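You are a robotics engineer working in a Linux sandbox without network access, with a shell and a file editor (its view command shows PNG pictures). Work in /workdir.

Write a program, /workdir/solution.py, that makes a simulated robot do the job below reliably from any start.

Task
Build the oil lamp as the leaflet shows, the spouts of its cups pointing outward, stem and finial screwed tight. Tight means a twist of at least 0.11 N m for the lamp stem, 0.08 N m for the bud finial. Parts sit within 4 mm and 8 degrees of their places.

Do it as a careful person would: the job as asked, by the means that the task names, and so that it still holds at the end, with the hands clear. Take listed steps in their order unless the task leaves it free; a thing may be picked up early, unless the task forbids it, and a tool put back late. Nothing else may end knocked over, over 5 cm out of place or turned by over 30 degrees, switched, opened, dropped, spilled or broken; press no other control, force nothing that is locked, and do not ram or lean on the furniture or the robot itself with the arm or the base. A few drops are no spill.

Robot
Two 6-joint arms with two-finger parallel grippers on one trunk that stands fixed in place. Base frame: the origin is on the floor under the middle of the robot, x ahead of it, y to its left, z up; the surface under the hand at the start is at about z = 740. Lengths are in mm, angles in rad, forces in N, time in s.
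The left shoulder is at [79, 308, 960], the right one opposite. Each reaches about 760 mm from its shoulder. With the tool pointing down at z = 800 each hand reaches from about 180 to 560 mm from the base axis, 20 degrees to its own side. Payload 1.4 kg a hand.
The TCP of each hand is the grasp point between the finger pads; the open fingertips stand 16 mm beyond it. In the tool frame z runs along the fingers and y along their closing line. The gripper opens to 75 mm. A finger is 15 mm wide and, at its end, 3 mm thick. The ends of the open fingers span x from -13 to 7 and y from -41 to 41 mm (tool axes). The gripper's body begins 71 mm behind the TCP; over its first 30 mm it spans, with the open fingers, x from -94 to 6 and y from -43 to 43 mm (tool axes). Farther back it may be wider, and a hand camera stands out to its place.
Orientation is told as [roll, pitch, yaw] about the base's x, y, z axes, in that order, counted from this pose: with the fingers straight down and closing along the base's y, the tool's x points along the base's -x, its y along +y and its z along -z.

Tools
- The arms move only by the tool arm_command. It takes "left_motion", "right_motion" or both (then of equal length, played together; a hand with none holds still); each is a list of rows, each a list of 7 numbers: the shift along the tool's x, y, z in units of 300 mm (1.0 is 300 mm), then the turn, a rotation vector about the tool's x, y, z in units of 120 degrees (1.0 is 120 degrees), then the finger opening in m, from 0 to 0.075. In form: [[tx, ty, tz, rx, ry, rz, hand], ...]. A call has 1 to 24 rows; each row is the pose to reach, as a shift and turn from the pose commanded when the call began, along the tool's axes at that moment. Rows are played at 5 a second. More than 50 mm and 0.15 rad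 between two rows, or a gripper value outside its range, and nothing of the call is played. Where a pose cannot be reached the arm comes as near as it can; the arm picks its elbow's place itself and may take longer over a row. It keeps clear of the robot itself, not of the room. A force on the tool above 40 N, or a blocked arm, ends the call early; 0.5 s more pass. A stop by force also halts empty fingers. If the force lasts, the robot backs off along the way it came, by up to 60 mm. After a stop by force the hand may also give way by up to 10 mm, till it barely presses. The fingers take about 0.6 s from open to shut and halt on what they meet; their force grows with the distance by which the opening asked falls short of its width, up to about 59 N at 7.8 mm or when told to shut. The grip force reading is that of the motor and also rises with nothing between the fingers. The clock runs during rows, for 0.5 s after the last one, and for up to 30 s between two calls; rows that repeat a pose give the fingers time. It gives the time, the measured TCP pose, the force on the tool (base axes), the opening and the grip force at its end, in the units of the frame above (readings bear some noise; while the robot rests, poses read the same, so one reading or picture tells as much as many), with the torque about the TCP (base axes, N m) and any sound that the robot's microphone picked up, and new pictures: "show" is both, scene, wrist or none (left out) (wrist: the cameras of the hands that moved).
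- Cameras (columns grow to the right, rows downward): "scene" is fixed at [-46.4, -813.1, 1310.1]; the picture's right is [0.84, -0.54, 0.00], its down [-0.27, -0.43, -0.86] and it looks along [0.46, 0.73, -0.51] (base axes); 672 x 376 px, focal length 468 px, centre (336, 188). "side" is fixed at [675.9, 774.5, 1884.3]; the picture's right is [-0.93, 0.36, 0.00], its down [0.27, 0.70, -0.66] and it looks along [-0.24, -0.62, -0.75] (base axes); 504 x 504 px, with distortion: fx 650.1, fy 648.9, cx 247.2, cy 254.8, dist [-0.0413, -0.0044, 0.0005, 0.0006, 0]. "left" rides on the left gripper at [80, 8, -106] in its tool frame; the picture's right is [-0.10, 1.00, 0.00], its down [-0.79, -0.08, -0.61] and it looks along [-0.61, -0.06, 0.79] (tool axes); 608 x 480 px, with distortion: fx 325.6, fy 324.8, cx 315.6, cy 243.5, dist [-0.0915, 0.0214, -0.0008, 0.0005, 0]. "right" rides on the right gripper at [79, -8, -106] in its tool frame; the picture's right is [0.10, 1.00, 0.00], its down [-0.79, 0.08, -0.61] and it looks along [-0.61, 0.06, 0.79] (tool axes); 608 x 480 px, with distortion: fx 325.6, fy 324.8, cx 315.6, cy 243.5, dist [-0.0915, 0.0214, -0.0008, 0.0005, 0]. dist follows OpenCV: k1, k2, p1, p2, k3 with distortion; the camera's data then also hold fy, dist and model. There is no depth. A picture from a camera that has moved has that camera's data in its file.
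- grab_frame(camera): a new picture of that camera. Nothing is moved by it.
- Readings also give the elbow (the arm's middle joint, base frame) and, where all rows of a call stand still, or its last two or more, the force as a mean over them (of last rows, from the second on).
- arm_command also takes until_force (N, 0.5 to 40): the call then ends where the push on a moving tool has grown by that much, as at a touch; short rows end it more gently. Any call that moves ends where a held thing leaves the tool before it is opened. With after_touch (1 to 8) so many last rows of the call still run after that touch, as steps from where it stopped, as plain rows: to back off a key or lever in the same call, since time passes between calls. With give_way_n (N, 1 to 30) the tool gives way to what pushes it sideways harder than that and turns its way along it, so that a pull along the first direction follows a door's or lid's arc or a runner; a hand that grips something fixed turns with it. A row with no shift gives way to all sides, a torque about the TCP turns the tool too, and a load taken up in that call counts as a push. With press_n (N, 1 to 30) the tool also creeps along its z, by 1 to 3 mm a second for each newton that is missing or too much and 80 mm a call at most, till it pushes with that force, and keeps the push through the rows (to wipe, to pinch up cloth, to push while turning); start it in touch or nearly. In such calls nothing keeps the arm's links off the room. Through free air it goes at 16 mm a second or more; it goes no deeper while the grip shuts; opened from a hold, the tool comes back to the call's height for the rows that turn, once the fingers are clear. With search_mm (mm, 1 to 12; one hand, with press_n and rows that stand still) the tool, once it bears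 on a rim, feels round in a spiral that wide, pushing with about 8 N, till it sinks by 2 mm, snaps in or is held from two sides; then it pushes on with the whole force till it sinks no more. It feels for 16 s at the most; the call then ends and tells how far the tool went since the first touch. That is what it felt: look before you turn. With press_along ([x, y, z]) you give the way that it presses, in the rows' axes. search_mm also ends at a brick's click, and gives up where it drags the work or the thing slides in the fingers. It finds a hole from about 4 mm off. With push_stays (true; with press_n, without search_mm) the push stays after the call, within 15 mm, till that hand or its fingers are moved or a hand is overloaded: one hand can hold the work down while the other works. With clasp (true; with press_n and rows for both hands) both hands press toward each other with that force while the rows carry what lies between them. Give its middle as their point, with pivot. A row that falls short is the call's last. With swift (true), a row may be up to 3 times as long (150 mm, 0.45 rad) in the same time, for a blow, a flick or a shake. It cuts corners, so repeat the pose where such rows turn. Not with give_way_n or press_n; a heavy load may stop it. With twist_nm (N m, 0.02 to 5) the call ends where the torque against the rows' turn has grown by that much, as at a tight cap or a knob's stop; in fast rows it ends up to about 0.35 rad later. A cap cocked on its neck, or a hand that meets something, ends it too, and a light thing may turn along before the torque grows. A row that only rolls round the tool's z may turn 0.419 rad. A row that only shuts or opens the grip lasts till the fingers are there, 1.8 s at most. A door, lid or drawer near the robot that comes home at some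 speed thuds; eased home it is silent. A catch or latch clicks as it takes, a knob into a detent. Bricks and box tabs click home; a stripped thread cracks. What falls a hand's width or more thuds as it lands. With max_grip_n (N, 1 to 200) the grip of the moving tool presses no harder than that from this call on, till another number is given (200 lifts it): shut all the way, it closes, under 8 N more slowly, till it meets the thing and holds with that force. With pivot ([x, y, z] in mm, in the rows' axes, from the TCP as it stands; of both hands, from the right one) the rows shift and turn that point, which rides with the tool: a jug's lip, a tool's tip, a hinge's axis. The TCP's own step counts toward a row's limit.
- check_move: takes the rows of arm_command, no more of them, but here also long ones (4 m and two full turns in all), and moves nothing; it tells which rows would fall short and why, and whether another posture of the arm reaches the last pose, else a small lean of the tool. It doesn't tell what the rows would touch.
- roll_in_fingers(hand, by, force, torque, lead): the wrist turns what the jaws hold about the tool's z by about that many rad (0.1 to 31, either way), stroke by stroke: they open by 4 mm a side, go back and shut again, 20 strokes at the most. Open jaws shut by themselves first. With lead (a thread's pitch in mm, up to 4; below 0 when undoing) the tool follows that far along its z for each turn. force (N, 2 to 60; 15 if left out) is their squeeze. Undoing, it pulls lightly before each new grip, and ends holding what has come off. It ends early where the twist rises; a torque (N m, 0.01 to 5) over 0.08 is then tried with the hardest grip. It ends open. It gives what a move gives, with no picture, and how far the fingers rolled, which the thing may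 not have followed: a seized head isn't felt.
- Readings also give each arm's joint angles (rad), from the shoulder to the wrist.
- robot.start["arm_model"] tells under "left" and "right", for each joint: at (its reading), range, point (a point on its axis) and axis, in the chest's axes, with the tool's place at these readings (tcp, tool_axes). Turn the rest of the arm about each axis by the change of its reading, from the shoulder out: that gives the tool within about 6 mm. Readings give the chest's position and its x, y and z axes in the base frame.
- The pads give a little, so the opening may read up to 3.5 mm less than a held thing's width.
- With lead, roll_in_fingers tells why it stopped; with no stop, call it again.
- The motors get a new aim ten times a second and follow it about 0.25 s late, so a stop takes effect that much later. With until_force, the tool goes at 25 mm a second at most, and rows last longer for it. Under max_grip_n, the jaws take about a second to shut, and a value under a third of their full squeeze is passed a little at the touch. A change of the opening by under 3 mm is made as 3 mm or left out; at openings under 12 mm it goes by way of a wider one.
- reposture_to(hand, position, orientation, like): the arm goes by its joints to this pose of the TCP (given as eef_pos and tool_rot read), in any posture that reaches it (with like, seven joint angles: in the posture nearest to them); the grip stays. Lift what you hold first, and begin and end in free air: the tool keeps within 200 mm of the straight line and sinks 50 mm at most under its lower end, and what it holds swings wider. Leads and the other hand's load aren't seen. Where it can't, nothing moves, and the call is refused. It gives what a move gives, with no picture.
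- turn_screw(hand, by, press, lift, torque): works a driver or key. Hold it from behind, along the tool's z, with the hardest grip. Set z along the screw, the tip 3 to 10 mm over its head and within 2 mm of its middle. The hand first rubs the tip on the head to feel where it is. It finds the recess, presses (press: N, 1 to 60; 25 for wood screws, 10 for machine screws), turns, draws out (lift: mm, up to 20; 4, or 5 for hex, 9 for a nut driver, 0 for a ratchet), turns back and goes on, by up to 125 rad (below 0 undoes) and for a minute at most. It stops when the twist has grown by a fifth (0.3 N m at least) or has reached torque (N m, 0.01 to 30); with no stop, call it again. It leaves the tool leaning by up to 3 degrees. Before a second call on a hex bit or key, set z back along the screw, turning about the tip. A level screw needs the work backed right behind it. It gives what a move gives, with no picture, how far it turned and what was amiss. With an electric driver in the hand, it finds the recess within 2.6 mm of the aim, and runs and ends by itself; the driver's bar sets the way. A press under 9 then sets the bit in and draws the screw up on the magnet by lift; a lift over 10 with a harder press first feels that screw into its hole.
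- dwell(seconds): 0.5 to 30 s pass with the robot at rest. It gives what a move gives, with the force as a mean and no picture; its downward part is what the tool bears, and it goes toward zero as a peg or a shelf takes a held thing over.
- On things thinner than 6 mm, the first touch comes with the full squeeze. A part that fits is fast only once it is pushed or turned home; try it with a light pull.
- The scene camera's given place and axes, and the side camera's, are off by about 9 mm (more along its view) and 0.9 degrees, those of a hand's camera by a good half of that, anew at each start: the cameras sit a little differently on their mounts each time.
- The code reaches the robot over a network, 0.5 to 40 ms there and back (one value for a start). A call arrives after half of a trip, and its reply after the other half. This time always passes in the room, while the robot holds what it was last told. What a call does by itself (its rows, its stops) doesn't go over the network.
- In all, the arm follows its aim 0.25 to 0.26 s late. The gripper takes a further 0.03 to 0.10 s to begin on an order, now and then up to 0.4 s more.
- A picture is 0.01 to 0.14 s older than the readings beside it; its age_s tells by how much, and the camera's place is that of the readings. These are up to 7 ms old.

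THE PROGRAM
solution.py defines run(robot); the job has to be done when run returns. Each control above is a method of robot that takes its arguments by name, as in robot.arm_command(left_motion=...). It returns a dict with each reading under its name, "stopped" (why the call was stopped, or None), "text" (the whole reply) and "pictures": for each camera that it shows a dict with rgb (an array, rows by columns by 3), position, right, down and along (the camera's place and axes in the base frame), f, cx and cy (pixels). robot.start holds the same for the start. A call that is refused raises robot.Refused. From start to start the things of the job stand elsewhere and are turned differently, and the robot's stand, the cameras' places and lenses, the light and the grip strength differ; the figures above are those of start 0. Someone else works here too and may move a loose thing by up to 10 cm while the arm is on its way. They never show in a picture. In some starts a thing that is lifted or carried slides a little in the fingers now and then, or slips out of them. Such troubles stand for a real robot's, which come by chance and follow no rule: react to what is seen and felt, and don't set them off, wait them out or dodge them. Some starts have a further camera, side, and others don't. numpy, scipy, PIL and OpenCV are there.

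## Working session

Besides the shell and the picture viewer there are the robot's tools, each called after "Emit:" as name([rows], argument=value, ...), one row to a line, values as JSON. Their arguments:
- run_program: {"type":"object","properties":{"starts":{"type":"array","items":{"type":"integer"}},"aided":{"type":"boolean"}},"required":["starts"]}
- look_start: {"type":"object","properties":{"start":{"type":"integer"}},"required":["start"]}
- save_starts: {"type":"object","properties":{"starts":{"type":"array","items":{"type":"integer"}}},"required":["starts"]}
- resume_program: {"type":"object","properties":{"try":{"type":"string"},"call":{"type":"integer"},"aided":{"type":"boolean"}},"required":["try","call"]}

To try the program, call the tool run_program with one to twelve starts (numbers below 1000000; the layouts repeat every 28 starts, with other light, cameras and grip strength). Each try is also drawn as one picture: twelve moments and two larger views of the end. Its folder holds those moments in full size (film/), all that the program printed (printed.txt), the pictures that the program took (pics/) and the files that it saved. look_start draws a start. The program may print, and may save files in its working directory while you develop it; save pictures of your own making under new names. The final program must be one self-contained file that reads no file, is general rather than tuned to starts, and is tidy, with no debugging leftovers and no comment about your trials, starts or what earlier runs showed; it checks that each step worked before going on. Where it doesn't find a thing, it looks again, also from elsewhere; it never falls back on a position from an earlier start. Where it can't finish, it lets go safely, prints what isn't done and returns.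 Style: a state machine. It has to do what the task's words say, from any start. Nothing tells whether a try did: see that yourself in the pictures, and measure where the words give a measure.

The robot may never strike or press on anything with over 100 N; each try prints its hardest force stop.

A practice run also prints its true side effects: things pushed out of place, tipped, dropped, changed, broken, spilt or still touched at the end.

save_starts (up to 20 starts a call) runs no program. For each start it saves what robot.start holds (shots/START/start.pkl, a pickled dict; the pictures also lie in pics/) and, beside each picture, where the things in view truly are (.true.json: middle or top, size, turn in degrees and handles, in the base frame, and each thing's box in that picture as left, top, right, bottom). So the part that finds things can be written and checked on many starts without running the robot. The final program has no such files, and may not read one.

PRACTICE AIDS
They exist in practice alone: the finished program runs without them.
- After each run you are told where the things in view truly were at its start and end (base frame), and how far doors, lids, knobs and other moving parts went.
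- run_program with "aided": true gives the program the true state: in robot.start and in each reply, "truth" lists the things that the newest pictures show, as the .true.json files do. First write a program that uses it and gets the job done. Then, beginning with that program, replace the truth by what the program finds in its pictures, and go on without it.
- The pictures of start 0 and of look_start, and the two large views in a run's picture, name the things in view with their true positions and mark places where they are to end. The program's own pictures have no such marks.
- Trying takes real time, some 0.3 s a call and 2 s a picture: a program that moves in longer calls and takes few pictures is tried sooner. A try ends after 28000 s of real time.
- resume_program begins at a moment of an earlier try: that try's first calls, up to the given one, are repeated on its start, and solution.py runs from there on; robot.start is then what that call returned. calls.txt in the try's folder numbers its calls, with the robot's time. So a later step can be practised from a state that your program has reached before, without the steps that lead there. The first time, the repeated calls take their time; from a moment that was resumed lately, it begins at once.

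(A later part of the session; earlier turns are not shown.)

```bash
cd /workdir && cat src/55_looking* src/60_handling*
```

```text
# ---------------------------------------------------------------------------------------------
# Finding things
# ---------------------------------------------------------------------------------------------

SEEN = 0.4
CLOSE = 310.0
DIRECTIONS = spin(ROLLS[::2])


def upright_freedom(pose, middle, shifts, turns):
    """Likely small steps of a body along and round the base's axes."""
    return freedom(shifts, turns, shift(middle) @ frame(pose[:3, :3].T))


def turn_merits(view, shape, poses, others):
    """How well each of several turns of a nearly round shape agrees with the picture."""
    contours = [Contour(view, shape, pose, others) for pose in poses]
    return np.array([(agreement(*contour.edges(4), 0, 1.3) - 0.3).sum() if len(contour) else 0 for contour in contours])


def find_board(views, lamp):
    """Pose of the board, from the felt that the views show; the lamp's place refines it where the two agree."""
    foot = standing(lamp)[:3, 3]
    felt = np.concatenate([view.ground_of(blob, BOARD) for view in views for blob in blobs(view.materials.felt, 3000)])
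    felt = thinned(felt[norm(felt - foot) < 520], 4)
    angles = heading(foot) + np.arange(-45, 45, 0.25) * DEG
    angle = angles[np.diff(np.percentile(toward(angles) @ felt[::5].T, [0.5, 99.5], axis=1), axis=0).argmin()]
    askew = wrap(lamp[2] - angle, SLOTS[1])
    axes = spin(angle + askew * (abs(askew) < 3 * DEG))
    low, high = np.percentile(apply(inv(axes), felt)[:, :2], [0.3, 99.7], axis=0)
    free = np.maximum(BOARD_HALF - (high - low) / 2, 0) + 10
    middle = np.clip(apply(inv(axes), foot)[:2] - [10, 0], (low + high) / 2 - free, (low + high) / 2 + free)
    return axes @ shift(*middle, BOARD)


def find_leaflet(views, board):
    """The leaflet as (shape, pose): a sheet that leans back from the line where its paper meets the table."""
    paper = []
    for view in views:
        for blob in blobs(view.materials.white, 500):
            points = apply(inv(board), view.ground_of(blob, TABLE))
            points = thinned(points[(abs(points[:, :2] - [290, 0]) < [170, 450]).all(1)], 8)
            paper += [points] * (len(points) > 60)
    if not paper:
        return None
    paper = thinned(np.concatenate(paper), 4)
    turns = spin(np.arange(-40, 41) * DEG)
    depths = turns[:, :3, 0] @ paper.T
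    fronts = np.percentile(depths, 0.4, axis=1)
    best = (depths < fronts[:, None] + 20).sum(1).argmax()
    along = (paper @ turns[best, :3, 1])[depths[best] < fronts[best] + 20]
    low, high = np.percentile(along, [1, 99])
    half = max(high - low, 2 * LEAFLET_WIDTH - (high - low) - 30) / 2 + 8
    edge = np.linspace([0, -half, 0], [0, half, 0], 12)
    sheet = loft([np.r_[edge[::-1], edge + 2 * X] + z * Z for z in np.linspace(0, 360, 10)])
    return (Shape([sheet], brass=False),
            board @ turns[best] @ shift(fronts[best] - 2, (low + high) / 2, TABLE - BOARD) @ turn(LEAFLET_LEAN * Y))


class Looking:
    """Both hands at the bench. One works at a time, while the other waits at its side."""

    def __init__(self, robot):
        self.hands = [Hand(robot, "left"), Hand(robot, "right")]
        self.bench = Bench()
        self.away = set()
        self.views, self.sightings, self.fingers, self.places = [], [], [], []

    def travel(self, hand, tool, hold=1):
        for other in self.hands:
            if other is not hand:
                self.park(other)
        self.away.discard(hand)
        hand.sync()
        hand.follow(*route(hand, tool, self.bench.obstacles()), hold=hold)
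        self.check_grip(hand)

    def park(self, hand):
        if hand not in self.away:
            side = np.sign(hand.shoulder[1])
            hand.sync()
            pose = shift(hand.shoulder + [130, 215 * side, 1000]) @ spin(side * 55 * DEG) @ DOWN
            hand.follow(*route(hand, pose, self.bench.obstacles()), hold=0)
            self.away.add(hand)

    def check_grip(self, hand):
        if hand.part and hand.reading("opening") < 0.5 * hand.width:
            raise Interrupted(f"the {hand.part.kind.name} has slipped out of the fingers")

    def look_from(self, hand, tool):
        """A view from this tool pose, or from as near to it as the arm gets."""
        hand.asked = 0 if hand.part else OPEN
        with contextlib.suppress(OutOfReach):
            self.travel(hand, tool)
        view = hand.look()
        view.blockers += [(hand.part.kind.shape, view.tool @ hand.held)] if hand.part else []
        return view

    def outlooks(self, hand, targets, ranges, yaws, pitches, lowest=875):
        """Tool poses in free air from which the camera sees one of the targets."""
        targets = np.reshape(targets, (-1, 1, 1, 1, 3))
        azimuth = heading(targets - hand.shoulder)
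        turns = turn(-toward(azimuth + np.pi / 2) * np.reshape(pitches, (-1, 1)) * DEG) @ spin(
            azimuth + np.reshape(yaws, (-1, 1)) * DEG) @ DOWN
        camera = turns @ hand.mount()
        ray = unit(camera[..., :3, 2] - 0.3 * camera[..., :3, 1])
        tools = (shift(targets - camera[..., :3, 3] - ray * np.reshape(ranges, (-1, 1, 1, 1))) @ turns).reshape(-1, 4, 4)
        tools = tools[(tools[:, 2, 3] > lowest) & (hand.strain(tools) < 1.5)]
        return tools[self.bench.obstacles().clearance(tools, (hand_balls(hand) if hand.part else gripper_balls(OPEN))[::2], 40) > 35]

    # The lamp, which also serves to calibrate the arms

    def spot_lamp(self, view):
        """Best match of the lamp anywhere in a view."""
        body, materials = self.bench.lamp_body(), view.materials
        points = np.concatenate([apply(pose, shape.skin) for shape, pose in body])
        uneven = any(len(self.bench.fitted_of(kind)) % 5 for kind in (ARMS, CUPS))
        turns = np.arange(0, 360 if uneven else 72, 9 if self.bench.fitted else 24) * DEG
        best = Fit(None, 0, None, 0)
        for blob in blobs(grown(grown(materials.metal, -4), 4), 1500)[:4]:
            if materials.felt[grown(blob, 7) & ~grown(blob, 4)].mean() > 0.35:
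                middle = view.ground_of(blob, BOARD + 30).mean(0)
                poses = standing(np.c_[np.tile(middle[:2], (len(turns), 1)), turns])
                evidence = np.where(blob, 1, -0.7 * ~(materials.metal | materials.hidden)).astype(np.float32)
                for _ in range(2):
                    poses, merits = overlay(view, points, 4, poses, evidence, blob)
                for pose in poses[np.argsort(-merits)[:3]]:
                    nearer = np.r_[0.05 * apply(inv(pose), view.pose[:3, 3]), 0, 0, 0]
                    modes = np.c_[freedom(4, [0.06, 0.06, 0.15], shift(0, 0, 40)), nearer]
                    found = fit(view, body, pose, modes, searches=3)
                    if found.count > 120 and found.score > best.score:
                        best = found
        return best

    def see_lamp(self, view, doubt=2.0, turns=(0,)):
        """Corrects the lamp's pose, where it is about doubt mm off and has turned by about one of these degrees."""
        lamp, hand = self.bench.lamp, view.hand
        others = [(hand.part.kind.shape, view.tool @ hand.held)] if hand.part else []
        modes = freedom([doubt, doubt, 1], [0.004, 0.004, 0.012 * doubt], shift(0, 0, 70))
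        found = max((fit(view, self.bench.lamp_body(), standing(place_of(lamp.pose) + angle * DEG * Z), modes, others,
                         1 + (doubt > 2)) for angle in turns), key=lambda each: each.score)
        self.lamp_score = found.score  #DEV
        if doubt > 3 or found.score < SEEN: note("lamp", view, [(shape, found.pose @ M) for shape, M in self.bench.lamp_body()], found.score, found.count, step_of(inv(lamp.pose) @ found.pose))  #DEV
        if found.score < SEEN and doubt < 4:
            return self.see_lamp(view, 5, turns)
        if found.score < SEEN - 0.1:
            raise Interrupted("the lamp is not where it was")
        lamp.pose = found.pose

    def see_fingers(self, view):
        """Measures the camera's seat by the fingers, which stand still in its pictures."""
        hand = view.hand
        if not hand.part and sum(who is hand for who, _, _ in self.fingers) < 3:
            (shape, tool), view.blockers = view.blockers[0], []
            found = fit(view, shape, tool, freedom([5, 5, 7], 0.6 * DEG, hand.mount()), searches=2)
            note("fingers", None, [], hand.name, found.score, step_of(inv(hand.given_mount) @ inv(found.pose) @ view.pose))  #DEV
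            if found.score > 0.55:
                self.fingers.append((hand, inv(view.pose) @ found.pose, whitening(found.information, freedom(0.3, 0.2 * DEG))))
                self.places = calibrate(self.hands, self.sightings, self.fingers, self.places)
            hand.locate(view)

    def overlook(self, hand, target, ranges=(330, 380, 430)):
        """A view of a place from well above it, if the hand has one."""
        tools = self.outlooks(hand, target, ranges, (-60, -30, 0, 30, 60), (0, 12, 24, 36), 930)
        return self.look_from(hand, tools[np.argmin(hand.strain(tools) + lean_of(tools @ DOWN))]) if len(tools) else None

    def find_lamp(self, hand=None):
        """Looks from ever wider round the front of the robot till the lamp shows; gives the hand that saw it."""
        spots = [(450, -60), (450, 60), (400, -330), (400, 330), (600, -200), (600, 200), (250, -560), (250, 560)]
        for x, y in ([self.bench.lamp.pose[:2, 3]] if self.bench.lamp else []) + spots:
            view = self.overlook(hand or self.hands[int(y < 0)], (x, y, BOARD))
            if not view:
                continue
            self.see_fingers(view)
            self.views.append(view)
            found = self.spot_lamp(view)
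            note("lamp?", view, [(shape, found.pose @ M) for shape, M in self.bench.lamp_body() if found.pose is not None], found.score, found.count)  #DEV
            if found.score > 0.45:
                self.bench.lamp = Part(BASES, standing(place_of(found.pose)))
                return view.hand
        raise Interrupted("the lamp's base is nowhere to be seen")

    def sight_base(self, hand, view, sure):
        """Adds a view of the base to the calibration."""
        lamp = self.bench.lamp
        found = fit(view, BASE, lamp.pose, freedom(3.5, 0.015, shift(0, 0, 50)), searches=2)
        if not sure or found.score < 0.45:
            found = max(found, self.spot_lamp(view), key=lambda each: each.score)
        note("base", view, [(BASE, found.pose)], hand.name, found.score, found.count, step_of(inv(lamp.pose) @ found.pose))  #DEV
        if found.score > 0.45 and found.count > 120:
            twist = heading((inv(lamp.pose) @ found.pose)[:3, 0])
            unturn = spin(wrap(twist, SLOTS[1]) - twist)
            pose, axes = found.pose @ unturn, np.kron(np.eye(2), unturn[:3, :3])
            if norm(pose[:2, 3] - lamp.pose[:2, 3]) > (15 if sure else 30 + 0.12 * norm((pose - view.pose)[:3, 3])):
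                self.places.append(place_of(pose))
            white = whitening(axes.T @ found.information @ axes, freedom(0.5, 0.15 * DEG, inv(pose) @ view.tool))
            self.sightings.append((hand, len(self.places) - 1, view.joints, inv(view.pose) @ pose, white))
            self.places = calibrate(self.hands, self.sightings, self.fingers, self.places)
            lamp.pose = standing(self.places[-1])

    def calibrate_hand(self, hand, count):
        """Looks at the base in postures that differ as much as they can."""
        tried = [sighting[2] for sighting in self.sightings if sighting[0] is hand]
        for _ in range(count + 4):
            seen = sum(sighting[0] is hand for sighting in self.sightings)
            if seen >= count:
                break
            tools = self.outlooks(hand, apply(self.bench.lamp.pose, 45 * Z), (200, 240, 290, 350, 430, 520),
                                  np.arange(-100, 101, 20), (-12, 0, 12, 24, 36), 905)
            if not len(tools):
                break
            joints = hand.joints_for(tools)[0]
            novelty = norm((joints[:, None] - (tried or [hand.joints + 9])) * [1.5, 1, 1, 1, 1, 0.5]).min(1)
            distance = norm((tools @ hand.mount())[:, :3, 3] - self.bench.lamp.middle)
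            merit = np.minimum(novelty, 1.2) - distance / 330 - 0.1 * norm(joints - hand.joints) - 0.2 * hand.strain(tools)
            view = self.look_from(hand, tools[merit.argmax()])
            tried.append(view.joints)
            self.see_fingers(view)
            self.sight_base(hand, view, seen >= 3)
            self.views.append(view)
        hand.calibrated = seen >= 4
        note("errors", None, [], hand.name, hand.errors[:6].tolist() and (hand.errors[:6] / DEG).round(2).tolist(), hand.errors[6:12], (hand.errors[12:] / DEG), self.places[-1] / [1, 1, DEG])  #DEV

    # The board and the loose parts

    def map_furniture(self):
        views = [view for view in self.views if view.hand.calibrated]
        for view in views:
            view.hand.locate(view)
        self.bench.board = find_board(views, self.places[0])
        self.bench.leaflet = find_leaflet(views, self.bench.board)
        note("board", None, [], step_of(self.bench.board), self.bench.leaflet and step_of(self.bench.leaflet[1]))  #DEV

    def missing(self, kind):
        known = self.bench.fitted + self.bench.loose + [hand.part for hand in self.hands if hand.part]
        return kind.count - sum(part.kind is kind for part in known)

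    def judge(self, view, kind, guess, others, doubt=3.0, tilt=0.03):
        """Fits a part; its merit tells how well its edges and its metal show."""
        modes = upright_freedom(guess, kind.shape.centre, [doubt, doubt, 3], [tilt, tilt, max(tilt, 0.12)])
        found = fit(view, kind.shape, guess, modes, others, 2)
        if kind is CUPS and found.score > SEEN - 0.1:
            turns = found.pose @ spin(ROLLS)
            found = fit(view, CUP, turns[turn_merits(view, CUP, turns, others).argmax()], modes / 3, others, 0)
        points = apply(found.pose, kind.shape.skin)
        shown = view.sample(~view.materials.hidden, points).mean()
        metal = view.sample(view.materials.metal, points).mean() / max(shown, 0.7)
        return Part(kind, found.pose, found.score * min(metal / 0.7, 1) * (found.count > 25))

    def recognise(self, view, blob, unknown, others, any_way):
        """The part that explains a blob best; any_way also tries turns in which it could not rest on its own."""
        materials, guesses = view.materials, []
        evidence = np.where(blob, 1, np.where(materials.felt, -1, -0.5) * ~unknown).astype(np.float32)
        spot = np.median(view.ground_of(blob, BOARD + 12, 1), 0)
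        spot[2] = self.bench.floor(spot)
        for kind in LEAFLET_ORDER:
            if self.bench.free_seats(kind):
                turns = (spin(ROLLS[::1 + (kind is CUPS)])[:, None] @ np.r_[kind.rests, kind.falls]).reshape(-1, 4, 4)
                if any_way and self.missing(kind) > 0:
                    turns = np.r_[turns, frame(Rotation.random(1200 if kind is ARMS else 250, 1).as_matrix())]
< truncated lines 263-347 >
...])), cells).astype(np.float32)
        across, down, distances = abs(seen[..., 0] / seen[..., 2]), seen[..., 1] / seen[..., 2], norm(seen)
        shows = (seen[..., 2] > 0) & (down > -0.66) & (across < 0.8) & ((down < -0.25) | (down < 0.2) & (across < 0.2))
        lamp = cKDTree(np.concatenate([apply(pose, shape.skin) for shape, pose in self.bench.lamp_shapes()])[::3])
        behind = np.flatnonzero(norm((cells - self.bench.lamp.middle)[:, :2]) < 190)
        eyes = np.array([(tool @ hand.mount())[:3, 3] for hand, tool in choices])[:, None]
        for part in (0.15, 0.25, 0.35):
            shows[:, behind] &= lamp.query(cells[behind] + part * (eyes - cells[behind]), distance_upper_bound=16)[0] > 16
        for _ in range(looks):
            if not any(self.missing(kind) > 0 for kind in LEAFLET_ORDER):
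                break
            sharp = np.clip((CLOSE - 15 - distances) / 50, 0, 1.5)
            gains = (shows * np.where(metal, sharp, 0.4 * (distances < 450) + 0.4 * sharp)) @ doubts
            gains *= np.where([hand in self.away for hand in self.hands], 0.4, 1)[sides]
            best = gains.argmax()
            if gains[best] < 0.3:
                break
            view = self.look_from(*choices[best])
            if near is None:
                self.views.append(view)
                self.map_furniture()
            hidden, rest = self.scan(view, (tries[shows[best] & metal] >= 2).any())
            shown = view.sample(~hidden, cells) & (distances[best] < 450)
            found = view.sample(grown(rest, 5), cells)
            tries += shows[best]
            metal = found | metal & ~shown
            doubts = np.where(found, 40 * 0.4 ** tries, np.where(shown, 0, np.where(shows[best], 0.3, 1) * doubts))
            shows[best] = False
            note("explored", view, self.bench.shapes(), choices[best][0].name, gains[best], doubts.sum(), metal.sum(), [self.missing(kind) for kind in LEAFLET_ORDER])  #DEV


# ---------------------------------------------------------------------------------------------
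# Picking up and setting down
# ---------------------------------------------------------------------------------------------

PLAY = 14.0
DETOUR = 2.0
PLAIN = 0.55
HEADROOM = 65.0


class Grasp(namedtuple("Grasp", "cost hand part pose width")):
    """A hand's way to take a part: the tool's pose in the part's frame, and the part's width there."""

    @property
    def skew(self):
        return abs(self.pose[2, 1])

    @property
    def opening(self):
        return self.width + PLAY + 30 * self.skew


class Handling(Looking):
    """Takes parts up, and lays them elsewhere till a hand can hold them as their fitting needs."""

    def __init__(self, robot):
        super().__init__(robot)
        self.vain_looks = []

    def neighbours(self, part):
        """Shapes that may hide some of a loose or held part."""
        return self.bench.lamp_shapes() + [(other.kind.shape, other.pose) for other in self.bench.loose
                                           if other is not part and norm(other.middle - part.middle) < 110]

    def examine(self, view, part):
        """Looks closely at a loose part, which may have been mistaken or moved; gives what lies there."""
        others = self.bench.shapes(part)
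        found = self.judge(view, part.kind, part.pose, others, 6)
        note("examine", view, [(part.kind.shape, found.pose)], part.kind.name, found.merit, step_of(inv(part.pose) @ found.pose))  #DEV
        self.bench.loose.remove(part)
        if found.merit < (SEEN if part.kind is ARMS else PLAIN):
            unknown = view.materials.hidden | grown(view.silhouette(others), 3)
            expected = view.silhouette([(part.kind.shape, part.pose)])
            metal = grown(grown(view.materials.metal & ~unknown, -1), 1) & grown(expected, 50)
            pieces = [blob for blob in blobs(metal, 60) if (blob & expected).any()]
            other = pieces and self.recognise(view, np.any(pieces, 0), unknown, others, True)
            if other: note("anew", view, [(other.kind.shape, other.pose)], other.kind.name, other.merit, other.middle, lean_of(other.pose) / DEG)  #DEV
            if other and other.merit > found.merit + 0.04:
                found = other
        if found.merit < SEEN:
            raise Interrupted(f"the {part.kind.name} is not where it was")
        self.enlist(found)
        return found

    def refind(self, view, part):
        """Corrects the pose of a part that is about to be gripped."""
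        if part not in self.bench.loose:
            return self.see_lamp(view, 3)
        modes = upright_freedom(part.pose, part.kind.shape.centre, 1.5, [0.015, 0.015, 0.03])
        found = fit(view, part.kind.shape, part.pose, modes, self.neighbours(part), 2)
        note("refind", view, [(part.kind.shape, found.pose)], part.kind.name, found.score, found.count, step_of(inv(part.pose) @ found.pose))  #DEV
        if found.score < SEEN - 0.05:
            raise Interrupted(f"the {part.kind.name} is not where it was")
        part.pose = found.pose

    def tool_for(self, grasp, back=0):
        return self.bench.pose_of(grasp.part) @ grasp.pose @ shift(0, 0, -back)

    def approach(self, grasp):
        """Brings the open fingers to just before a part, and gives the view from there."""
        grasp.hand.asked = min(grasp.opening + 12, OPEN)
        self.travel(grasp.hand, self.tool_for(grasp, 42), hold=2)
        return grasp.hand.look()

    def close_on(self, grasp):
        hand = grasp.hand
        hand.asked = min(grasp.opening, OPEN)
        hand.line(self.tool_for(grasp, 18), 12, hold=2)
        self.refind(hand.look(), grasp.part)
        hand.line(self.tool_for(grasp, 8), 5)
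        points = apply(self.bench.pose_of(grasp.part), grasp.part.kind.shape.points)
        sunk = np.clip((self.bench.floor(points) - points[:, 2]).max(), 0, 3.5) * (grasp.part.kind is ARMS)
        hand.line(self.tool_for(grasp, sunk - 1.2), 4, touching=True)
        note("at grasp", None, [], step_of(inv(self.tool_for(grasp)) @ hand.tool), hand.reading("contact_force"))  #DEV
        self.shut(grasp)

    def shut(self, grasp):
        opening = grasp.hand.grip(0)
        note("grip", None, [], opening)  #DEV
        if not grasp.width - 3.5 - 15 * grasp.skew < opening < grasp.opening - 5:
            raise Interrupted(f"the fingers missed the {grasp.part.kind.name}")

    def lift(self, grasp):
        """Takes up what the fingers have closed on, and looks how it sits in them."""
        hand, part = grasp.hand, grasp.part
        held = inv(hand.tool) @ part.pose
        hand.part, hand.width, hand.held = part, grasp.width, shift(0, -apply(held, grasp.pose[:3, 3])[1], 0) @ held
        self.bench.loose.remove(part)
        hand.line(shift(0, 0, max(32, part.kind.depth + 8)) @ hand.tool, 8, hold=2)
        self.check_grip(hand)
        self.see_held(hand.look())

    def see_held(self, view):
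        """Finds how the part sits in the fingers, even if it has slid, or they have turned it square to themselves."""
        hand = view.hand
        part, shape = hand.part, hand.part.kind.shape
        part.pose, pad = view.tool @ hand.held, inv(hand.held) @ shift(0, 0, 8)
        others, axis = self.neighbours(part), hand.held[:3, 2]
        found = fit(view, shape, part.pose, freedom([1.5, 0.7, 1.5], [0.02, 0.04, 0.03], pad), others, 2)
        for share in (0, 0.5, 1) if abs(axis[1]) > 0.15 else (0,):
            held = turn(share * np.arcsin(axis[1]) * unit(np.cross(Y, axis)), 9 * Z) @ hand.held
            modes = freedom([4, 1, 4], [0.04, 0.2, 0.06], inv(held) @ shift(0, 0, 8))
            wide = fit(view, shape, view.tool @ held, modes, others, 3)
            found = wide if wide.score > found.score + 0.04 else found
        note("held", view, [(shape, found.pose)], found.score, wide.score, found.count, step_of(inv(part.pose @ pad) @ found.pose @ pad))  #DEV
        hand.held, hand.match = inv(view.tool) @ found.pose, found.score

    def let_go(self, hand):
        """Opens the fingers and draws them back."""
        hand.part = None
        hand.grip(max(hand.asked, hand.reading("opening") + PLAY + 2))
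        hand.sync()
        hand.line(hand.tool @ shift(0, 0, -42), 10, hold=2)

    def taking(self, hand, part, tools, openings, obstacles):
        """Cost of taking up a part at these tool poses; those that have failed before cost more."""
        eyes = (tools @ shift(0, 0, -30) @ hand.mount())[..., :3, 3]
        return (effort(hand, tools, openings, obstacles) + blindness(eyes, part.middle, obstacles)
                + sum(norm(eyes - eye) < 50 for eye in self.vain_looks))

    def pick_efforts(self, part, obstacles):
        """Cost of each hand, hold and roll for taking up a part."""
        kind = part.kind
        tools, openings = part.pose @ kind.grasps, kind.widths[:, None] + PLAY
        return np.array([self.taking(hand, part, tools, openings, obstacles) for hand in self.hands]) + kind.roll_costs

    def skew_grasp(self, part, hand):
        """A hand's best grasp on a lying part that none of the proper holds can reach."""
        kind = part.kind
        poses = (inv(part.pose) @ shift(apply(part.pose, kind.waist * Z)) @ SLANTS).reshape(-1, 4, 4)
        skews = abs(poses[:, 2, 1])
        openings = kind.widths[0] + PLAY + 5 * np.round(6 * skews)
        costs = self.taking(hand, part, part.pose @ poses, openings, self.bench.obstacles(part))
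        costs += np.where(skews < 0.75, 8 * skews ** 2, np.inf)
        return Grasp(costs.min(), hand, part, poses[costs.argmin()], kind.widths[0])

    def fitting_efforts(self, kind, bench):
        """Cost of each hand, hold and roll for bringing a part to the best of the free seats."""
        seats = np.array([bench.seat_pose(kind, seat) for seat in bench.free_seats(kind)])
        tools, obstacles = seats[:, None, None] @ kind.grasps, bench.obstacles()
        costs = np.array([effort(hand, tools, kind.widths[:, None] + PLAY, obstacles, HEADROOM).min(0)
                          for hand in self.hands])
        return (costs.min(-1, keepdims=True) if kind.round else costs) + kind.hold_costs[:, None]

    def best_grasp(self, parts, costs):
        """The cheapest of the grasps whose costs are given for each part, hand, hold and roll."""
        which, side, hold, roll = np.unravel_index(costs.argmin(), costs.shape)
        kind = parts[which].kind
        return Grasp(costs.min(), self.hands[side], parts[which], kind.grasps[hold, roll], kind.widths[hold])

    def free_spots(self, kind, obstacles):
        """Places on the board with room for a part."""
        size = norm(kind.shape.points[:, :2] - kind.shape.centre[:2]).max()
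        spots = apply(self.bench.board, np.mgrid[-150:151:10, -360:361:10, :1].reshape(3, -1).T)
        spots = spots[self.bench.on_board(spots, size + 8) & (norm(spots - self.bench.site) > 125 + size)]
        room = obstacles.tree.query(spots + 12 * Z)[0] - size
        return thinned(spots[np.argsort(-room)[:(room > 16).sum()]], 50)

    def crowding(self, kind, poses, obstacles):
        """Cost of resting poses that leave little room round the part."""
        points = apply(poses, kind.balls[::2, :3])
        room = obstacles.tree.query(points, distance_upper_bound=40)[0].min(-1)
        fits = (room > 14) & self.bench.on_board(points, 6).all(-1)
        return np.where(fits, 0.3 * (1 - np.minimum(room, 40) / 40), np.inf)

    def roadmap(self, part, fitting):
        """Values of resting poses and of holds, given what each hand and hold costs in fitting the part.

        Gives the poses (spot, rest, direction), the cost that is left from each, and the cost that is
        left for each hand and hold where the part is set down at least once more.
        """
        kind, obstacles = part.kind, self.bench.obstacles(part, later=True)
        rests = kind.rests[:1] if kind is CUPS else kind.rests
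        poses = kind.resting(DIRECTIONS[None] @ rests[:, None], self.free_spots(kind, obstacles)[:, None, None])
        costs = np.stack([effort(hand, poses[..., None, :, :] @ kind.holds, kind.widths + PLAY, obstacles)
                          for hand in self.hands], -2)
        if kind is not ARMS:
            costs[:, 0] = costs[:, 0].min(1, keepdims=True)
        crowding = self.crowding(kind, poses, obstacles)
        onward = np.full(fitting.shape, np.inf)
        for _ in range(4):
            left = crowding + (costs + np.minimum(fitting, onward)).min((-1, -2))
            onward = DETOUR + (costs + left[..., None, None]).min((0, 1, 2), initial=np.inf)
        return poses, left, onward

    def best_rest(self, hand, fitting):
        """The resting pose for the held part that serves best for what is still to be done with it."""
        part, kind, obstacles = hand.part, hand.part.kind, self.bench.obstacles(later=True)

        def bother(poses):
            tools = poses @ inv(hand.held)
            return (effort(hand, tools, hand.width + PLAY, obstacles) + self.crowding(kind, poses, obstacles)
                    + norm(tools[..., :3, 3] - hand.tool[:3, 3]) / 2000)

        poses, left, onward = self.roadmap(part, fitting)
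        spots = apply(poses, kind.shape.centre)[..., None, :] * [1, 1, 0] + BOARD * Z
        rolls = np.zeros(1) if kind is ARMS else np.array([0.5, -0.5]) * np.pi - heading(inv(hand.held)[:3, 1])
        poses = kind.resting(frame(poses[..., None, :3, :3]) @ spin(rolls), spots)
        costs = bother(poses) + np.minimum(left, 20)[..., None]
        choices = list(zip(costs.ravel(), poses.reshape(-1, 4, 4)))
        if costs.min(initial=np.inf) > 6:
            as_held = kind.resting(DIRECTIONS[:, None] @ frame((hand.tool @ hand.held)[:3, :3]), spots[:, 0, 0, 0])
            for poses, costs in zip(as_held, bother(as_held)):
                for k in np.argsort(costs)[:min(4, np.isfinite(costs).sum())]:
                    left = self.pick_efforts(Part(kind, poses[k]), obstacles) + np.minimum(fitting, onward)[..., None]
                    choices.append((costs[k] + min(left.min(), 20) + 2, poses[k]))
        cost, pose = min(choices, key=lambda choice: choice[0], default=(np.inf, None))
        if not np.isfinite(cost):
            raise Interrupted(f"no room to set the {kind.name} down")
        note("set down", None, [], kind.name, hand.name, pose[:3, 3], lean_of(pose) / DEG, cost, len(spots))  #DEV
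        return pose

    def set_down(self, hand, fitting):
        part, pose = hand.part, self.best_rest(hand, fitting)
        self.travel(hand, shift(0, 0, 28) @ pose @ inv(hand.held))
        self.see_held(hand.look())
        hand.line(shift(0, 0, -5) @ pose @ inv(hand.held), 5, hold=2, touching=True)
        self.check_grip(hand)
        part.pose = hand.tool @ hand.held
        note("down", None, [], step_of(inv(pose) @ part.pose), hand.reading("contact_force"))  #DEV
        self.bench.loose.append(part)
        self.let_go(hand)
        self.examine(hand.look(), part)
```

```bash
cd /workdir && sed -n 250,345p src/55_looking*; cat /tmp/e1.py
```

```text
        return Part(kind, found.pose, found.score * min(metal / 0.7, 1) * (found.count > 25))

    def recognise(self, view, blob, unknown, others, any_way):
        """The part that explains a blob best; any_way also tries turns in which it could not rest on its own."""
        materials, guesses = view.materials, []
        evidence = np.where(blob, 1, np.where(materials.felt, -1, -0.5) * ~unknown).astype(np.float32)
        spot = np.median(view.ground_of(blob, BOARD + 12, 1), 0)
        spot[2] = self.bench.floor(spot)
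        for kind in LEAFLET_ORDER:
            if self.bench.free_seats(kind):
                turns = (spin(ROLLS[::1 + (kind is CUPS)])[:, None] @ np.r_[kind.rests, kind.falls]).reshape(-1, 4, 4)
                if any_way and self.missing(kind) > 0:
                    turns = np.r_[turns, frame(Rotation.random(1200 if kind is ARMS else 250, 1).as_matrix())]
                elif not any_way:
                    turns = turns[lean_of(turns) < 130 * DEG]
                if kind.round:
                    turns = turns[np.unique(np.round(8 * turns[:, :3, 2]), axis=0, return_index=True)[1]]
                poses, merits = overlay(view, kind.shape.fine_skin, 2, kind.resting(turns, spot), evidence, blob)
                merits *= np.where(lean_of(poses) > 130 * DEG, 0.9, 1)
                guesses += [(merits[k], kind, poses[k]) for k in np.argsort(-merits)[:12 if any_way else 3]]
        guesses.sort(key=lambda guess: -guess[0])
        best, most = None, -np.inf
        for cover, kind, pose in guesses[:20 if any_way else 7]:
            if cover > 0.6 * guesses[0][0] and norm(apply(pose, kind.shape.centre) - spot) < 90:
                level = (self.bench.floor(apply(pose, kind.shape.skin)) == spot[2]).all()
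                for tilt in (0.03,) if level and not any_way else (0.03, 0.2):
                    part = self.judge(view, kind, pose, others, tilt=tilt)
                    mask = view.silhouette([(kind.shape, part.pose)])
                    merit = part.merit + 0.5 * (evidence * mask).sum() / blob.sum() - 0.1 * tilt
                    points = apply(part.pose, kind.shape.skin)
                    afloat = abs((points[:, 2] - self.bench.floor(points)).min())
                    merit -= 0.12 * (lean_of(part.pose) > 130 * DEG) + 0.012 * max(afloat - 3, 0)
                    if merit > most:
                        best, most = part, merit
        return best

    def enlist(self, part):
        """Adds a loose part to the known ones; of too many of a kind the least sure is dropped."""
        loose = self.bench.loose
        loose.append(part)
        if self.missing(part.kind) < 0:
            loose.remove(min((other for other in loose if other.kind is part.kind), key=lambda other: other.merit))

    def scan(self, view, any_way=False):
        """Brings the loose parts up to date with a view; gives the masks of what it hides and of unexplained metal."""
        bench, materials, eye = self.bench, view.materials, view.pose[:3, 3]
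        hidden = materials.hidden | grown(view.silhouette(bench.lamp_shapes() + bench.furniture()), 4)
        for part in list(bench.loose):
            points = apply(part.pose, part.kind.shape.skin)
            shown = view.sample(~hidden, points).mean()
            if shown > 0.5 and view.sample(grown(materials.metal, 3) & ~hidden, points).mean() < 0.35 * shown:
                note("gone", view, [(part.kind.shape, part.pose)], part.kind.name, part.middle)  #DEV
                bench.loose.remove(part)
        for seat in bench.board @ RACK_SEATS if self.missing(ARMS) > 0 else []:
            middle = apply(seat, ARM.centre)
            if norm(middle - eye) < CLOSE + 40 and all(norm(part.middle - middle) > 18 for part in bench.loose):
                part = self.judge(view, ARMS, seat, bench.shapes(), 4)
                note("rack", view, [(ARM, part.pose)], part.merit, step_of(inv(seat) @ part.pose))  #DEV
                if part.merit > SEEN:
                    self.enlist(part)
        rest = grown(grown(materials.metal & ~hidden, -1), 1)
        for blob in blobs(rest, 60):
            for _ in range(3):
                known = grown(view.silhouette([(part.kind.shape, part.pose) for part in bench.loose]), 4)
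                rest &= ~known
                piece = (blobs(blob & rest, 60) or [None])[0]
                if piece is None:
                    break
                spot = view.ground_of(piece, BOARD + 12, 1).mean(0)
                area = piece.sum() * (apply(inv(view.pose), spot)[2] / view.focal[0]) ** 2
                beside = any(norm(part.middle - spot) < part.kind.shape.radius + 4 for part in bench.loose)
                if area < (260 if beside else 110) or not self.in_region(spot):
                    rest &= ~piece
                    continue
                cut = np.pad(materials.hidden[2:-2, 2:-2], 2, constant_values=True)[grown(piece, 3) & ~piece].mean()
                if norm(spot - eye) > CLOSE or cut > 0.15:
                    break
                part = self.recognise(view, piece, hidden | known, bench.shapes(), any_way)
                if part: note("part", view, [(part.kind.shape, part.pose)], part.kind.name, part.merit, part.middle, lean_of(part.pose) / DEG, heading(part.pose[:3, 0]) / DEG, area)  #DEV
                if not part or part.merit < SEEN:
                    break
                self.enlist(part)
        return hidden, rest

    def in_region(self, points):
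        local = apply(inv(self.bench.board), points)
        return (abs(local[..., :2] - [50, 0]) < [240, 480]).all(-1)

    def explore(self, near=None, looks=24):
        """Looks over the bench, first round a given place, till all parts are known."""
        cells = apply(self.bench.board, np.mgrid[-175:286:15, -470:471:15, 12:13].reshape(3, -1).T)
        doubts = np.ones(len(cells)) if near is None else 0.05 + 20 * np.exp(-(norm((cells - near)[:, :2]) / 90) ** 2)
        tries, metal = np.zeros(len(cells)), np.zeros(len(cells), bool)
        targets = apply(self.bench.board, np.mgrid[-130:231:90, -420:421:105, 12:13].reshape(3, -1).T)
        choices = [(hand, tool) for hand in self.hands if hand.calibrated
                   for tool in self.outlooks(hand, targets, (215, 260, 330), (-70, -25, 25, 70), (-8, 8, 24))]
from ex import *
L=Looking.__new__(Looking)
def test(run,idx,kind):
    V=notes(run); ims=[]
    for i in idx:
        v=V[i](); P0=v.d['items'][0][1]; mid=apply(P0,kind.shape.centre); t=time.time()
        turns=np.array([spin(a*DEG)@tipped(l)[0] for l,n in((0,1),(22,6),(45,10),(68,12)) for a in np.arange(n)*360/n])
        R=[]
        for T in turns:
            g=shift(mid-apply(T,kind.shape.centre))@T
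            f=fit(v,kind.shape,g,upright_freedom(g,kind.shape.centre,[4,4,4],[.15,.15,.15]),(),2)
            R.append((f.score,f.pose))
        R.sort(key=lambda r:-r[0]); out=[]
        for s,Pp in R[:4]:
            p=L.judge(v,kind,Pp,[],2); out.append((p.merit,s,p.pose))
        print(i,round(time.time()-t,1),*[f'| {s:.2f} {m:.2f} lean {lean_of(Pp)/DEG:.0f} az {heading(Pp[:3,2])/DEG:.0f} {apply(Pp,kind.shape.centre).round(0)}' for m,s,Pp in out])
        im=draw(v,[(kind.shape,max(out,key=lambda o:o[0])[2])],2,'auto'); 
        u=Contour(v,kind.shape,P0).pixels; c=[*np.maximum(u.min(0)-12,0).astype(int),*(u.max(0)+12).astype(int)]
        m=cv2.resize((v.materials.metal*255).astype(np.uint8)[c[1]:c[3],c[0]:c[2]],None,fx=2,fy=2)
        ims+=[label(im,i),np.dstack([m]*3)]
    return ims
tile(test('037_start54',[40,208,239,202,232,243,252,261,270,30,241,279],CUPS),8)
```

```bash
cd /workdir && cat src/70_fitting*
```

```text
# ---------------------------------------------------------------------------------------------
# Fitting a held part to the lamp
# ---------------------------------------------------------------------------------------------

AIMS = np.r_[np.zeros((3, 3)), 1.3 * toward(np.array([0, 180, 90, 270]) * DEG)]
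FAINT = 0.27
STROKE = 170 * DEG
TIGHT = 0.35


class Fitting(Handling):
    """Lines a held part up with its seat by sight and lowers it; turns the lamp and its screws."""

    def see_fitted(self, views, part, others=(), doubts=(1,)):
        """Measures a part on the lamp; gives the best fit, and its pose in the frame of its seat."""
        kind, bench = part.kind, self.bench
        seat, others = bench.seat_pose(kind, part.seat), [*bench.lamp_shapes(part), *others]
        guess = seat @ shift(0, 0, np.clip((inv(seat) @ bench.pose_of(part))[2, 3], 0, kind.thread))
        modes = freedom([0.6, 0.6, 1.2 if kind.round else 0.7], [0.015, 0.025, 0.03])
        found = max((fit(view, kind.shape, guess, modes * doubt, others, 2) for view in views for doubt in doubts),
                    key=lambda each: each.score * min(each.count, 80))
        note("fitted", views[0], [(kind.shape, found.pose)], kind.name, part.seat, found.score, found.count, step_of(inv(seat) @ found.pose))  #DEV
        if found.score > FAINT:
            part.pose = inv(bench.lamp.pose) @ found.pose
        return found, inv(seat) @ found.pose

    def see_seat(self, view, seat, doubt=2.0):
        hand = view.hand
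        self.see_lamp(view, doubt)
        arm = self.bench.bearer(hand.part.kind, seat)
        if arm:
            self.see_fitted([view], arm, [(CUP, view.tool @ hand.held)])

    def sight(self, hand, seat):
        """Looks at lamp and held part, and gives the part's pose in the seat's frame."""
        view, kind = hand.look(), hand.part.kind
        self.see_seat(view, seat)
        modes = freedom([0.6, 0.3, 0.6], [0.01, 0.02, 0.015], inv(hand.held) @ shift(0, 0, 8))
        found = fit(view, kind.shape, view.tool @ hand.held, modes, self.bench.lamp_shapes())
        pose = found.pose
        if found.score < 0.75 * hand.match:
            self.see_held(view)
            pose = view.tool @ hand.held
        local = inv(self.bench.seat_pose(kind, seat)) @ pose
        note("sight", view, [(kind.shape, pose)] + self.bench.lamp_shapes(), self.lamp_score, found.score, step_of(local), hand.reading("contact_force"))  #DEV
        return local

    def over(self, hand, seat, height, roll=0.0):
        """Tool pose that has the held part so high over its seat."""
        return self.bench.seat_pose(hand.part.kind, seat) @ shift(0, 0, height) @ spin(roll) @ inv(hand.held)

    def best_seat(self, hand):
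        """The free seat to which the held part is brought most easily: (cost, seat, roll)."""
        kind, obstacles = hand.part.kind, self.bench.obstacles()
        rolls, choices = ROLLS if kind.round else np.zeros(1), []
        for seat in self.bench.free_seats(kind):
            tools = self.over(hand, seat, 0, rolls)
            costs = effort(hand, tools, hand.width + PLAY, obstacles, HEADROOM - 8)
            costs += 0.2 * hand.joints_for(tools)[0][:, 5] ** 2
            choices.append((costs.min(), seat, rolls[costs.argmin()]))
        return min(choices)

    def line_up(self, hand, seat, aim):
        """Turns the wrist joints till a turn of the shoulder alone would lead the tip to a point of the seat's mouth.

        Gives the shoulder's turn that takes the tip 3 mm into the mouth.
        """
        kind = hand.part.kind
        hand.relax()
        for _ in range(5):
            local = self.sight(hand, seat)
            tool, joints, place = hand.tool, hand.joints, self.bench.seat_pose(kind, seat)
            tip, mouth = apply(place @ local, kind.tip), apply(place, kind.tip + aim + kind.depth * Z)
            slides, turns = np.split(hand.kinematics.jacobian(joints + hand.deviation(joints)), 2)
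            turns = tool[:3, :3] @ turns
            slides = tool[:3, :3] @ slides + np.cross(turns.T, tip - tool[:3, 3]).T
            twist = 0 if kind.round else -heading(local[:3, 0])
            wrist = np.linalg.solve(np.r_[slides, turns[2:]][:, [1, 3, 4, 5]], np.r_[mouth - tip, twist])[1:]
            note("  miss", None, [], (slides[:, 3:5] @ wrist[:2])[:2], twist / DEG, tip[2] - mouth[2])  #DEV
            if tip[2] < mouth[2] + 1 or norm((slides[:, 3:5] @ wrist[:2])[:2]) < 0.5 and abs(twist) < 1 * DEG:
                break
            hand.creep(np.r_[0, 0, 0, wrist])
        return -max(tip[2] - mouth[2] + 3, 1) / slides[2, 1]

    def lower(self, hand, seat, aim):
        """Brings the hovering part down onto its seat's mouth."""
        drop = self.line_up(hand, seat, aim)
        aims = np.tile(hand.aim, (4, 1))
        aims[:, 1] = hand.joints[1] + hand.lags[int(drop > 0), 1] + np.linspace(0, drop + 0.003 * np.sign(drop), 4)
        hand.play(aims)

    def push(self, hand, seat, roll):
        """Pushes the held part toward its seat as long as it sinks, and gives its pose in the seat's frame."""
        kind = hand.part.kind
        for beyond in (4, 10, 18):
            hand.line(self.over(hand, seat, kind.thread - beyond, roll), 3, touching=True)
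            self.check_grip(hand)
            local = self.sight(hand, seat)
            short = kind.tip_offset(local)[2]
            regripped = 1.5 < short < kind.depth - 6 and self.grip_higher(hand, seat)
            if not regripped and not kind.home < short < kind.depth - 3.5:
                break
        return local

    def grip_higher(self, hand, seat):
        """Shifts the grip on an arm that is in its slot, if the fingertips would meet the hub before it is home."""
        tips = apply(inv(self.bench.lamp.pose) @ self.over(hand, seat, 0), finger_shape(hand.width).points)
        dip = (HUB_TOP - tips[norm(tips[:, :2]) < 31, 2]).max(initial=0)
        if dip > 0.5:
            pose = hand.tool @ hand.held
            hand.relax()
            hand.grip(hand.width + 8)
            hand.line(shift(0, 0, dip + 2.5) @ hand.tool, 3, touching=True)
            hand.grip(0)
            hand.held = inv(hand.tool) @ pose
        return dip > 0.5

    def insert(self, hand, seat, roll):
        """Slides the held part home. Where it lands on the rim, that tells how far from the camera it truly is."""
        kind, drift = hand.part.kind, np.zeros(3)
        self.travel(hand, self.over(hand, seat, kind.depth + 24, roll), hold=2)
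        view = hand.look()
        self.see_held(view)
        self.see_seat(view, seat, 5)
        for aim in AIMS:
            hand.line(self.over(hand, seat, kind.depth + 9, roll), 5)
            self.lower(hand, seat, aim - drift)
            local = self.push(hand, seat, roll)
            landing = kind.tip_offset(local)
            if landing[2] < kind.home:
                return hand.line(self.over(hand, seat, min(landing[2], kind.thread), roll), 3, touching=True)
            pose = self.bench.seat_pose(kind, seat) @ local
            if abs(landing[2] - kind.depth) < 4.5:
                ray = unit(apply(pose, kind.tip) - (hand.tool @ hand.mount())[:3, 3])
                pose = shift(ray * np.clip(0.8 * (kind.depth - landing[2]) / min(ray[2], -0.3), -3, 3)) @ pose
                drift = np.clip(drift + 0.5 * (landing - aim), -2, 2) * [1, 1, 0]
            hand.held = inv(hand.tool) @ pose
            hand.line(shift(0, 0, kind.depth + 14 - landing[2]) @ hand.tool, 4, touching=True)
        raise Interrupted(f"the {kind.name} does not go into its seat")

    def sits(self, part, views):
        """Whether the views, as far as they show a fitted part, have it in its seat, and a cup's spout pointing outward."""
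        found, local = self.see_fitted(views, part)
        if found.score < SEEN:
            found, local = self.see_fitted(views, part, doubts=(1, 3))
        if found.count < 40:
            return True
        if part.kind is CUPS:
            turns, others = found.pose @ spin(np.arange(4) * np.pi / 2), self.bench.lamp_shapes(part)
            merits = sum(turn_merits(view, CUP, turns, others) for view in views)
            note("spout", None, [], merits - merits[0])  #DEV
            if merits.max() > merits[0] + 10:
                return False
        return found.score > FAINT and norm(local[:3, 3]) < 4 + part.kind.thread and lean_of(local) < 7 * DEG

    def leave(self, hand, part):
        """Lets go of a seated part and looks that it has stayed."""
        self.let_go(hand)
        view = hand.look()
        self.see_lamp(view, 4)
        if not self.sits(part, [view]):
            raise Interrupted(f"the {part.kind.name} may not sit in its place")

    def unseat(self, view, part):
        """Takes a part that is off its seat for a loose one again."""
        pose = self.bench.pose_of(part)
        self.bench.fitted.remove(part)
        found = self.judge(view, part.kind, pose @ shift(0, 0, 4), self.bench.lamp_shapes(), 4, 0.15)
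        note("unseated", view, [(part.kind.shape, found.pose)], found.merit, step_of(inv(pose) @ found.pose))  #DEV
        if found.merit > SEEN:
            self.enlist(found)
        raise Interrupted(f"the {part.kind.name} does not sit in its place")

    # Moving the lamp, and screwing

    def lamp_moves(self, angle, offset=np.zeros(3)):
        """Small displacements that add up to a turn about the lamp's axis and a shift."""
        parts = np.linspace(0, 1, int(max(abs(angle) / 0.1, norm(offset) / 12)) + 2)[:, None]
        return shift(parts * offset) @ turn(parts * angle * Z, self.bench.lamp.pose[:3, 3])

    def best_stroke(self, handles, moves):
        """The grasp on one of these parts that follows the moves best, and which part of them it can follow."""
        bench, choices = self.bench, []
        for part in handles:
            tools = moves[:, None, None] @ bench.pose_of(part) @ part.kind.grasps
            obstacles, openings = bench.obstacles(part), part.kind.widths[:, None] + PLAY
            for hand in self.hands:
                reach = np.cumprod(hand.strain(tools) < 0.4, 0)[1:].mean(0)
                costs = effort(hand, tools[0], openings, obstacles) + (lean_of(tools[0] @ DOWN) / (25 * DEG)) ** 2
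                costs += np.where(reach > 0, 3 / np.maximum(reach, 0.01), np.inf) + 0.3 * (hand in self.away)
                best = np.unravel_index(costs.argmin(), costs.shape)
                choices.append((Grasp(costs[best], hand, part, part.kind.grasps[best], part.kind.widths[best[0]]), reach[best]))
        grasp, reach = min(choices, key=lambda choice: choice[0].cost)
        note("stroke", None, [], grasp.part.kind.name, grasp.hand.name, grasp.cost, lean_of(self.tool_for(grasp) @ DOWN) / DEG, reach)  #DEV
        if not np.isfinite(grasp.cost):
            raise Interrupted(f"no hand can turn the {grasp.part.kind.name}")
        self.see_lamp(self.approach(grasp), 5)
        self.close_on(grasp)
        return grasp, reach

    def sweep(self, hand, tools, **options):
        """Leads a hand through tool poses, of which it stands at the first."""
        joints, room = hand.joints_for(tools[1:])
        if room[:len(room) // 2 + 1].min() < -0.005:
            raise OutOfReach("out of reach")
        hand.follow(joints[np.minimum.accumulate(room) > -0.005], **options)

    def move_lamp(self, angle):
        """Turns the lamp on its foot and draws it toward its site. By the stem it turns clockwise only."""
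        bench = self.bench
        handles = (bench.fitted_of(STEMS) or bench.fitted_of(ARMS)).values()
        offset = (bench.site - bench.lamp.pose[:3, 3]) * [1, 1, 0]
        offset = unit(offset) * (min(norm(offset), 15) if handles else norm(offset) + 20)
        angle += np.sign(angle) * 6 * DEG
        grasp, reach = self.best_stroke(handles or [bench.lamp], self.lamp_moves(angle, offset))
        hand, before, tool = grasp.hand, bench.lamp.pose, grasp.hand.tool
        try:
            self.sweep(hand, self.lamp_moves(reach * angle, reach * offset) @ self.tool_for(grasp))
            note("swept", None, [], hand.reading("moment"), hand.reading("contact_force"))  #DEV
            hand.relax()
        finally:
            bench.lamp.pose = standing(place_of(hand.tool @ inv(tool) @ before))
        self.let_go(hand)
        self.see_lamp(hand.look(), 5, (0, -12, 12))
        note("turned", None, [], reach * angle / DEG, reach * offset, heading((inv(before) @ bench.lamp.pose)[:3, 0]) / DEG, bench.lamp.pose[:3, 3] - before[:3, 3])  #DEV

    def twist(self, hand, tools):
        """One stroke of screwing; tells whether the thread resists with several times the twist that is asked."""
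        try:
            self.sweep(hand, tools, twist_nm=TIGHT - 0.1)
        except Resisted as stop:
            note("resisted", None, [], str(stop), hand.reading("moment"))  #DEV
            self.sweep(hand, self.lamp_moves(-0.16) @ hand.tool, hold=2)
        return hand.reading("moment")[2] > TIGHT

    def screw(self, part):
        """Turns a seated part clockwise, stroke by stroke, till it resists or the whole lamp turns along."""
        grasp, reach = self.best_stroke([part], self.lamp_moves(-STROKE))
        hand, bench = grasp.hand, self.bench
        start = shift(-bench.pose_of(part)[:3, 3]) @ self.tool_for(grasp)

        def stroke(height):
            return self.lamp_moves(-reach * STROKE) @ shift(bench.pose_of(part)[:3, 3] + height * Z) @ start

        for _ in range(int((part.kind.thread + 4) * 2 * np.pi / (reach * STROKE))):
            before, resists = bench.lamp.pose, self.twist(hand, stroke(-2))
            moment, force = hand.reading("moment"), hand.reading("contact_force")  #DEV
            hand.relax()
            hand.grip(grasp.width + 2 * PLAY)
            view = hand.look()
            self.see_lamp(view, 5, range(-36, 36, 12) if resists else (0, -12))
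            height = self.see_fitted([view], part)[1][2, 3]
            turned = abs(wrap(heading((inv(before) @ bench.lamp.pose)[:3, 0]), SLOTS[1])) > 8 * DEG
            note("screwed", None, [], height, step_of(inv(before) @ bench.lamp.pose), moment, force)  #DEV
            part.tight = (resists or turned) and height < 2
            if part.tight:
                return self.let_go(hand)
            hand.sync()
            self.sweep(hand, stroke(1)[::-1])
            self.shut(grasp)
        raise Interrupted(f"the {part.kind.name} does not get tight")
```

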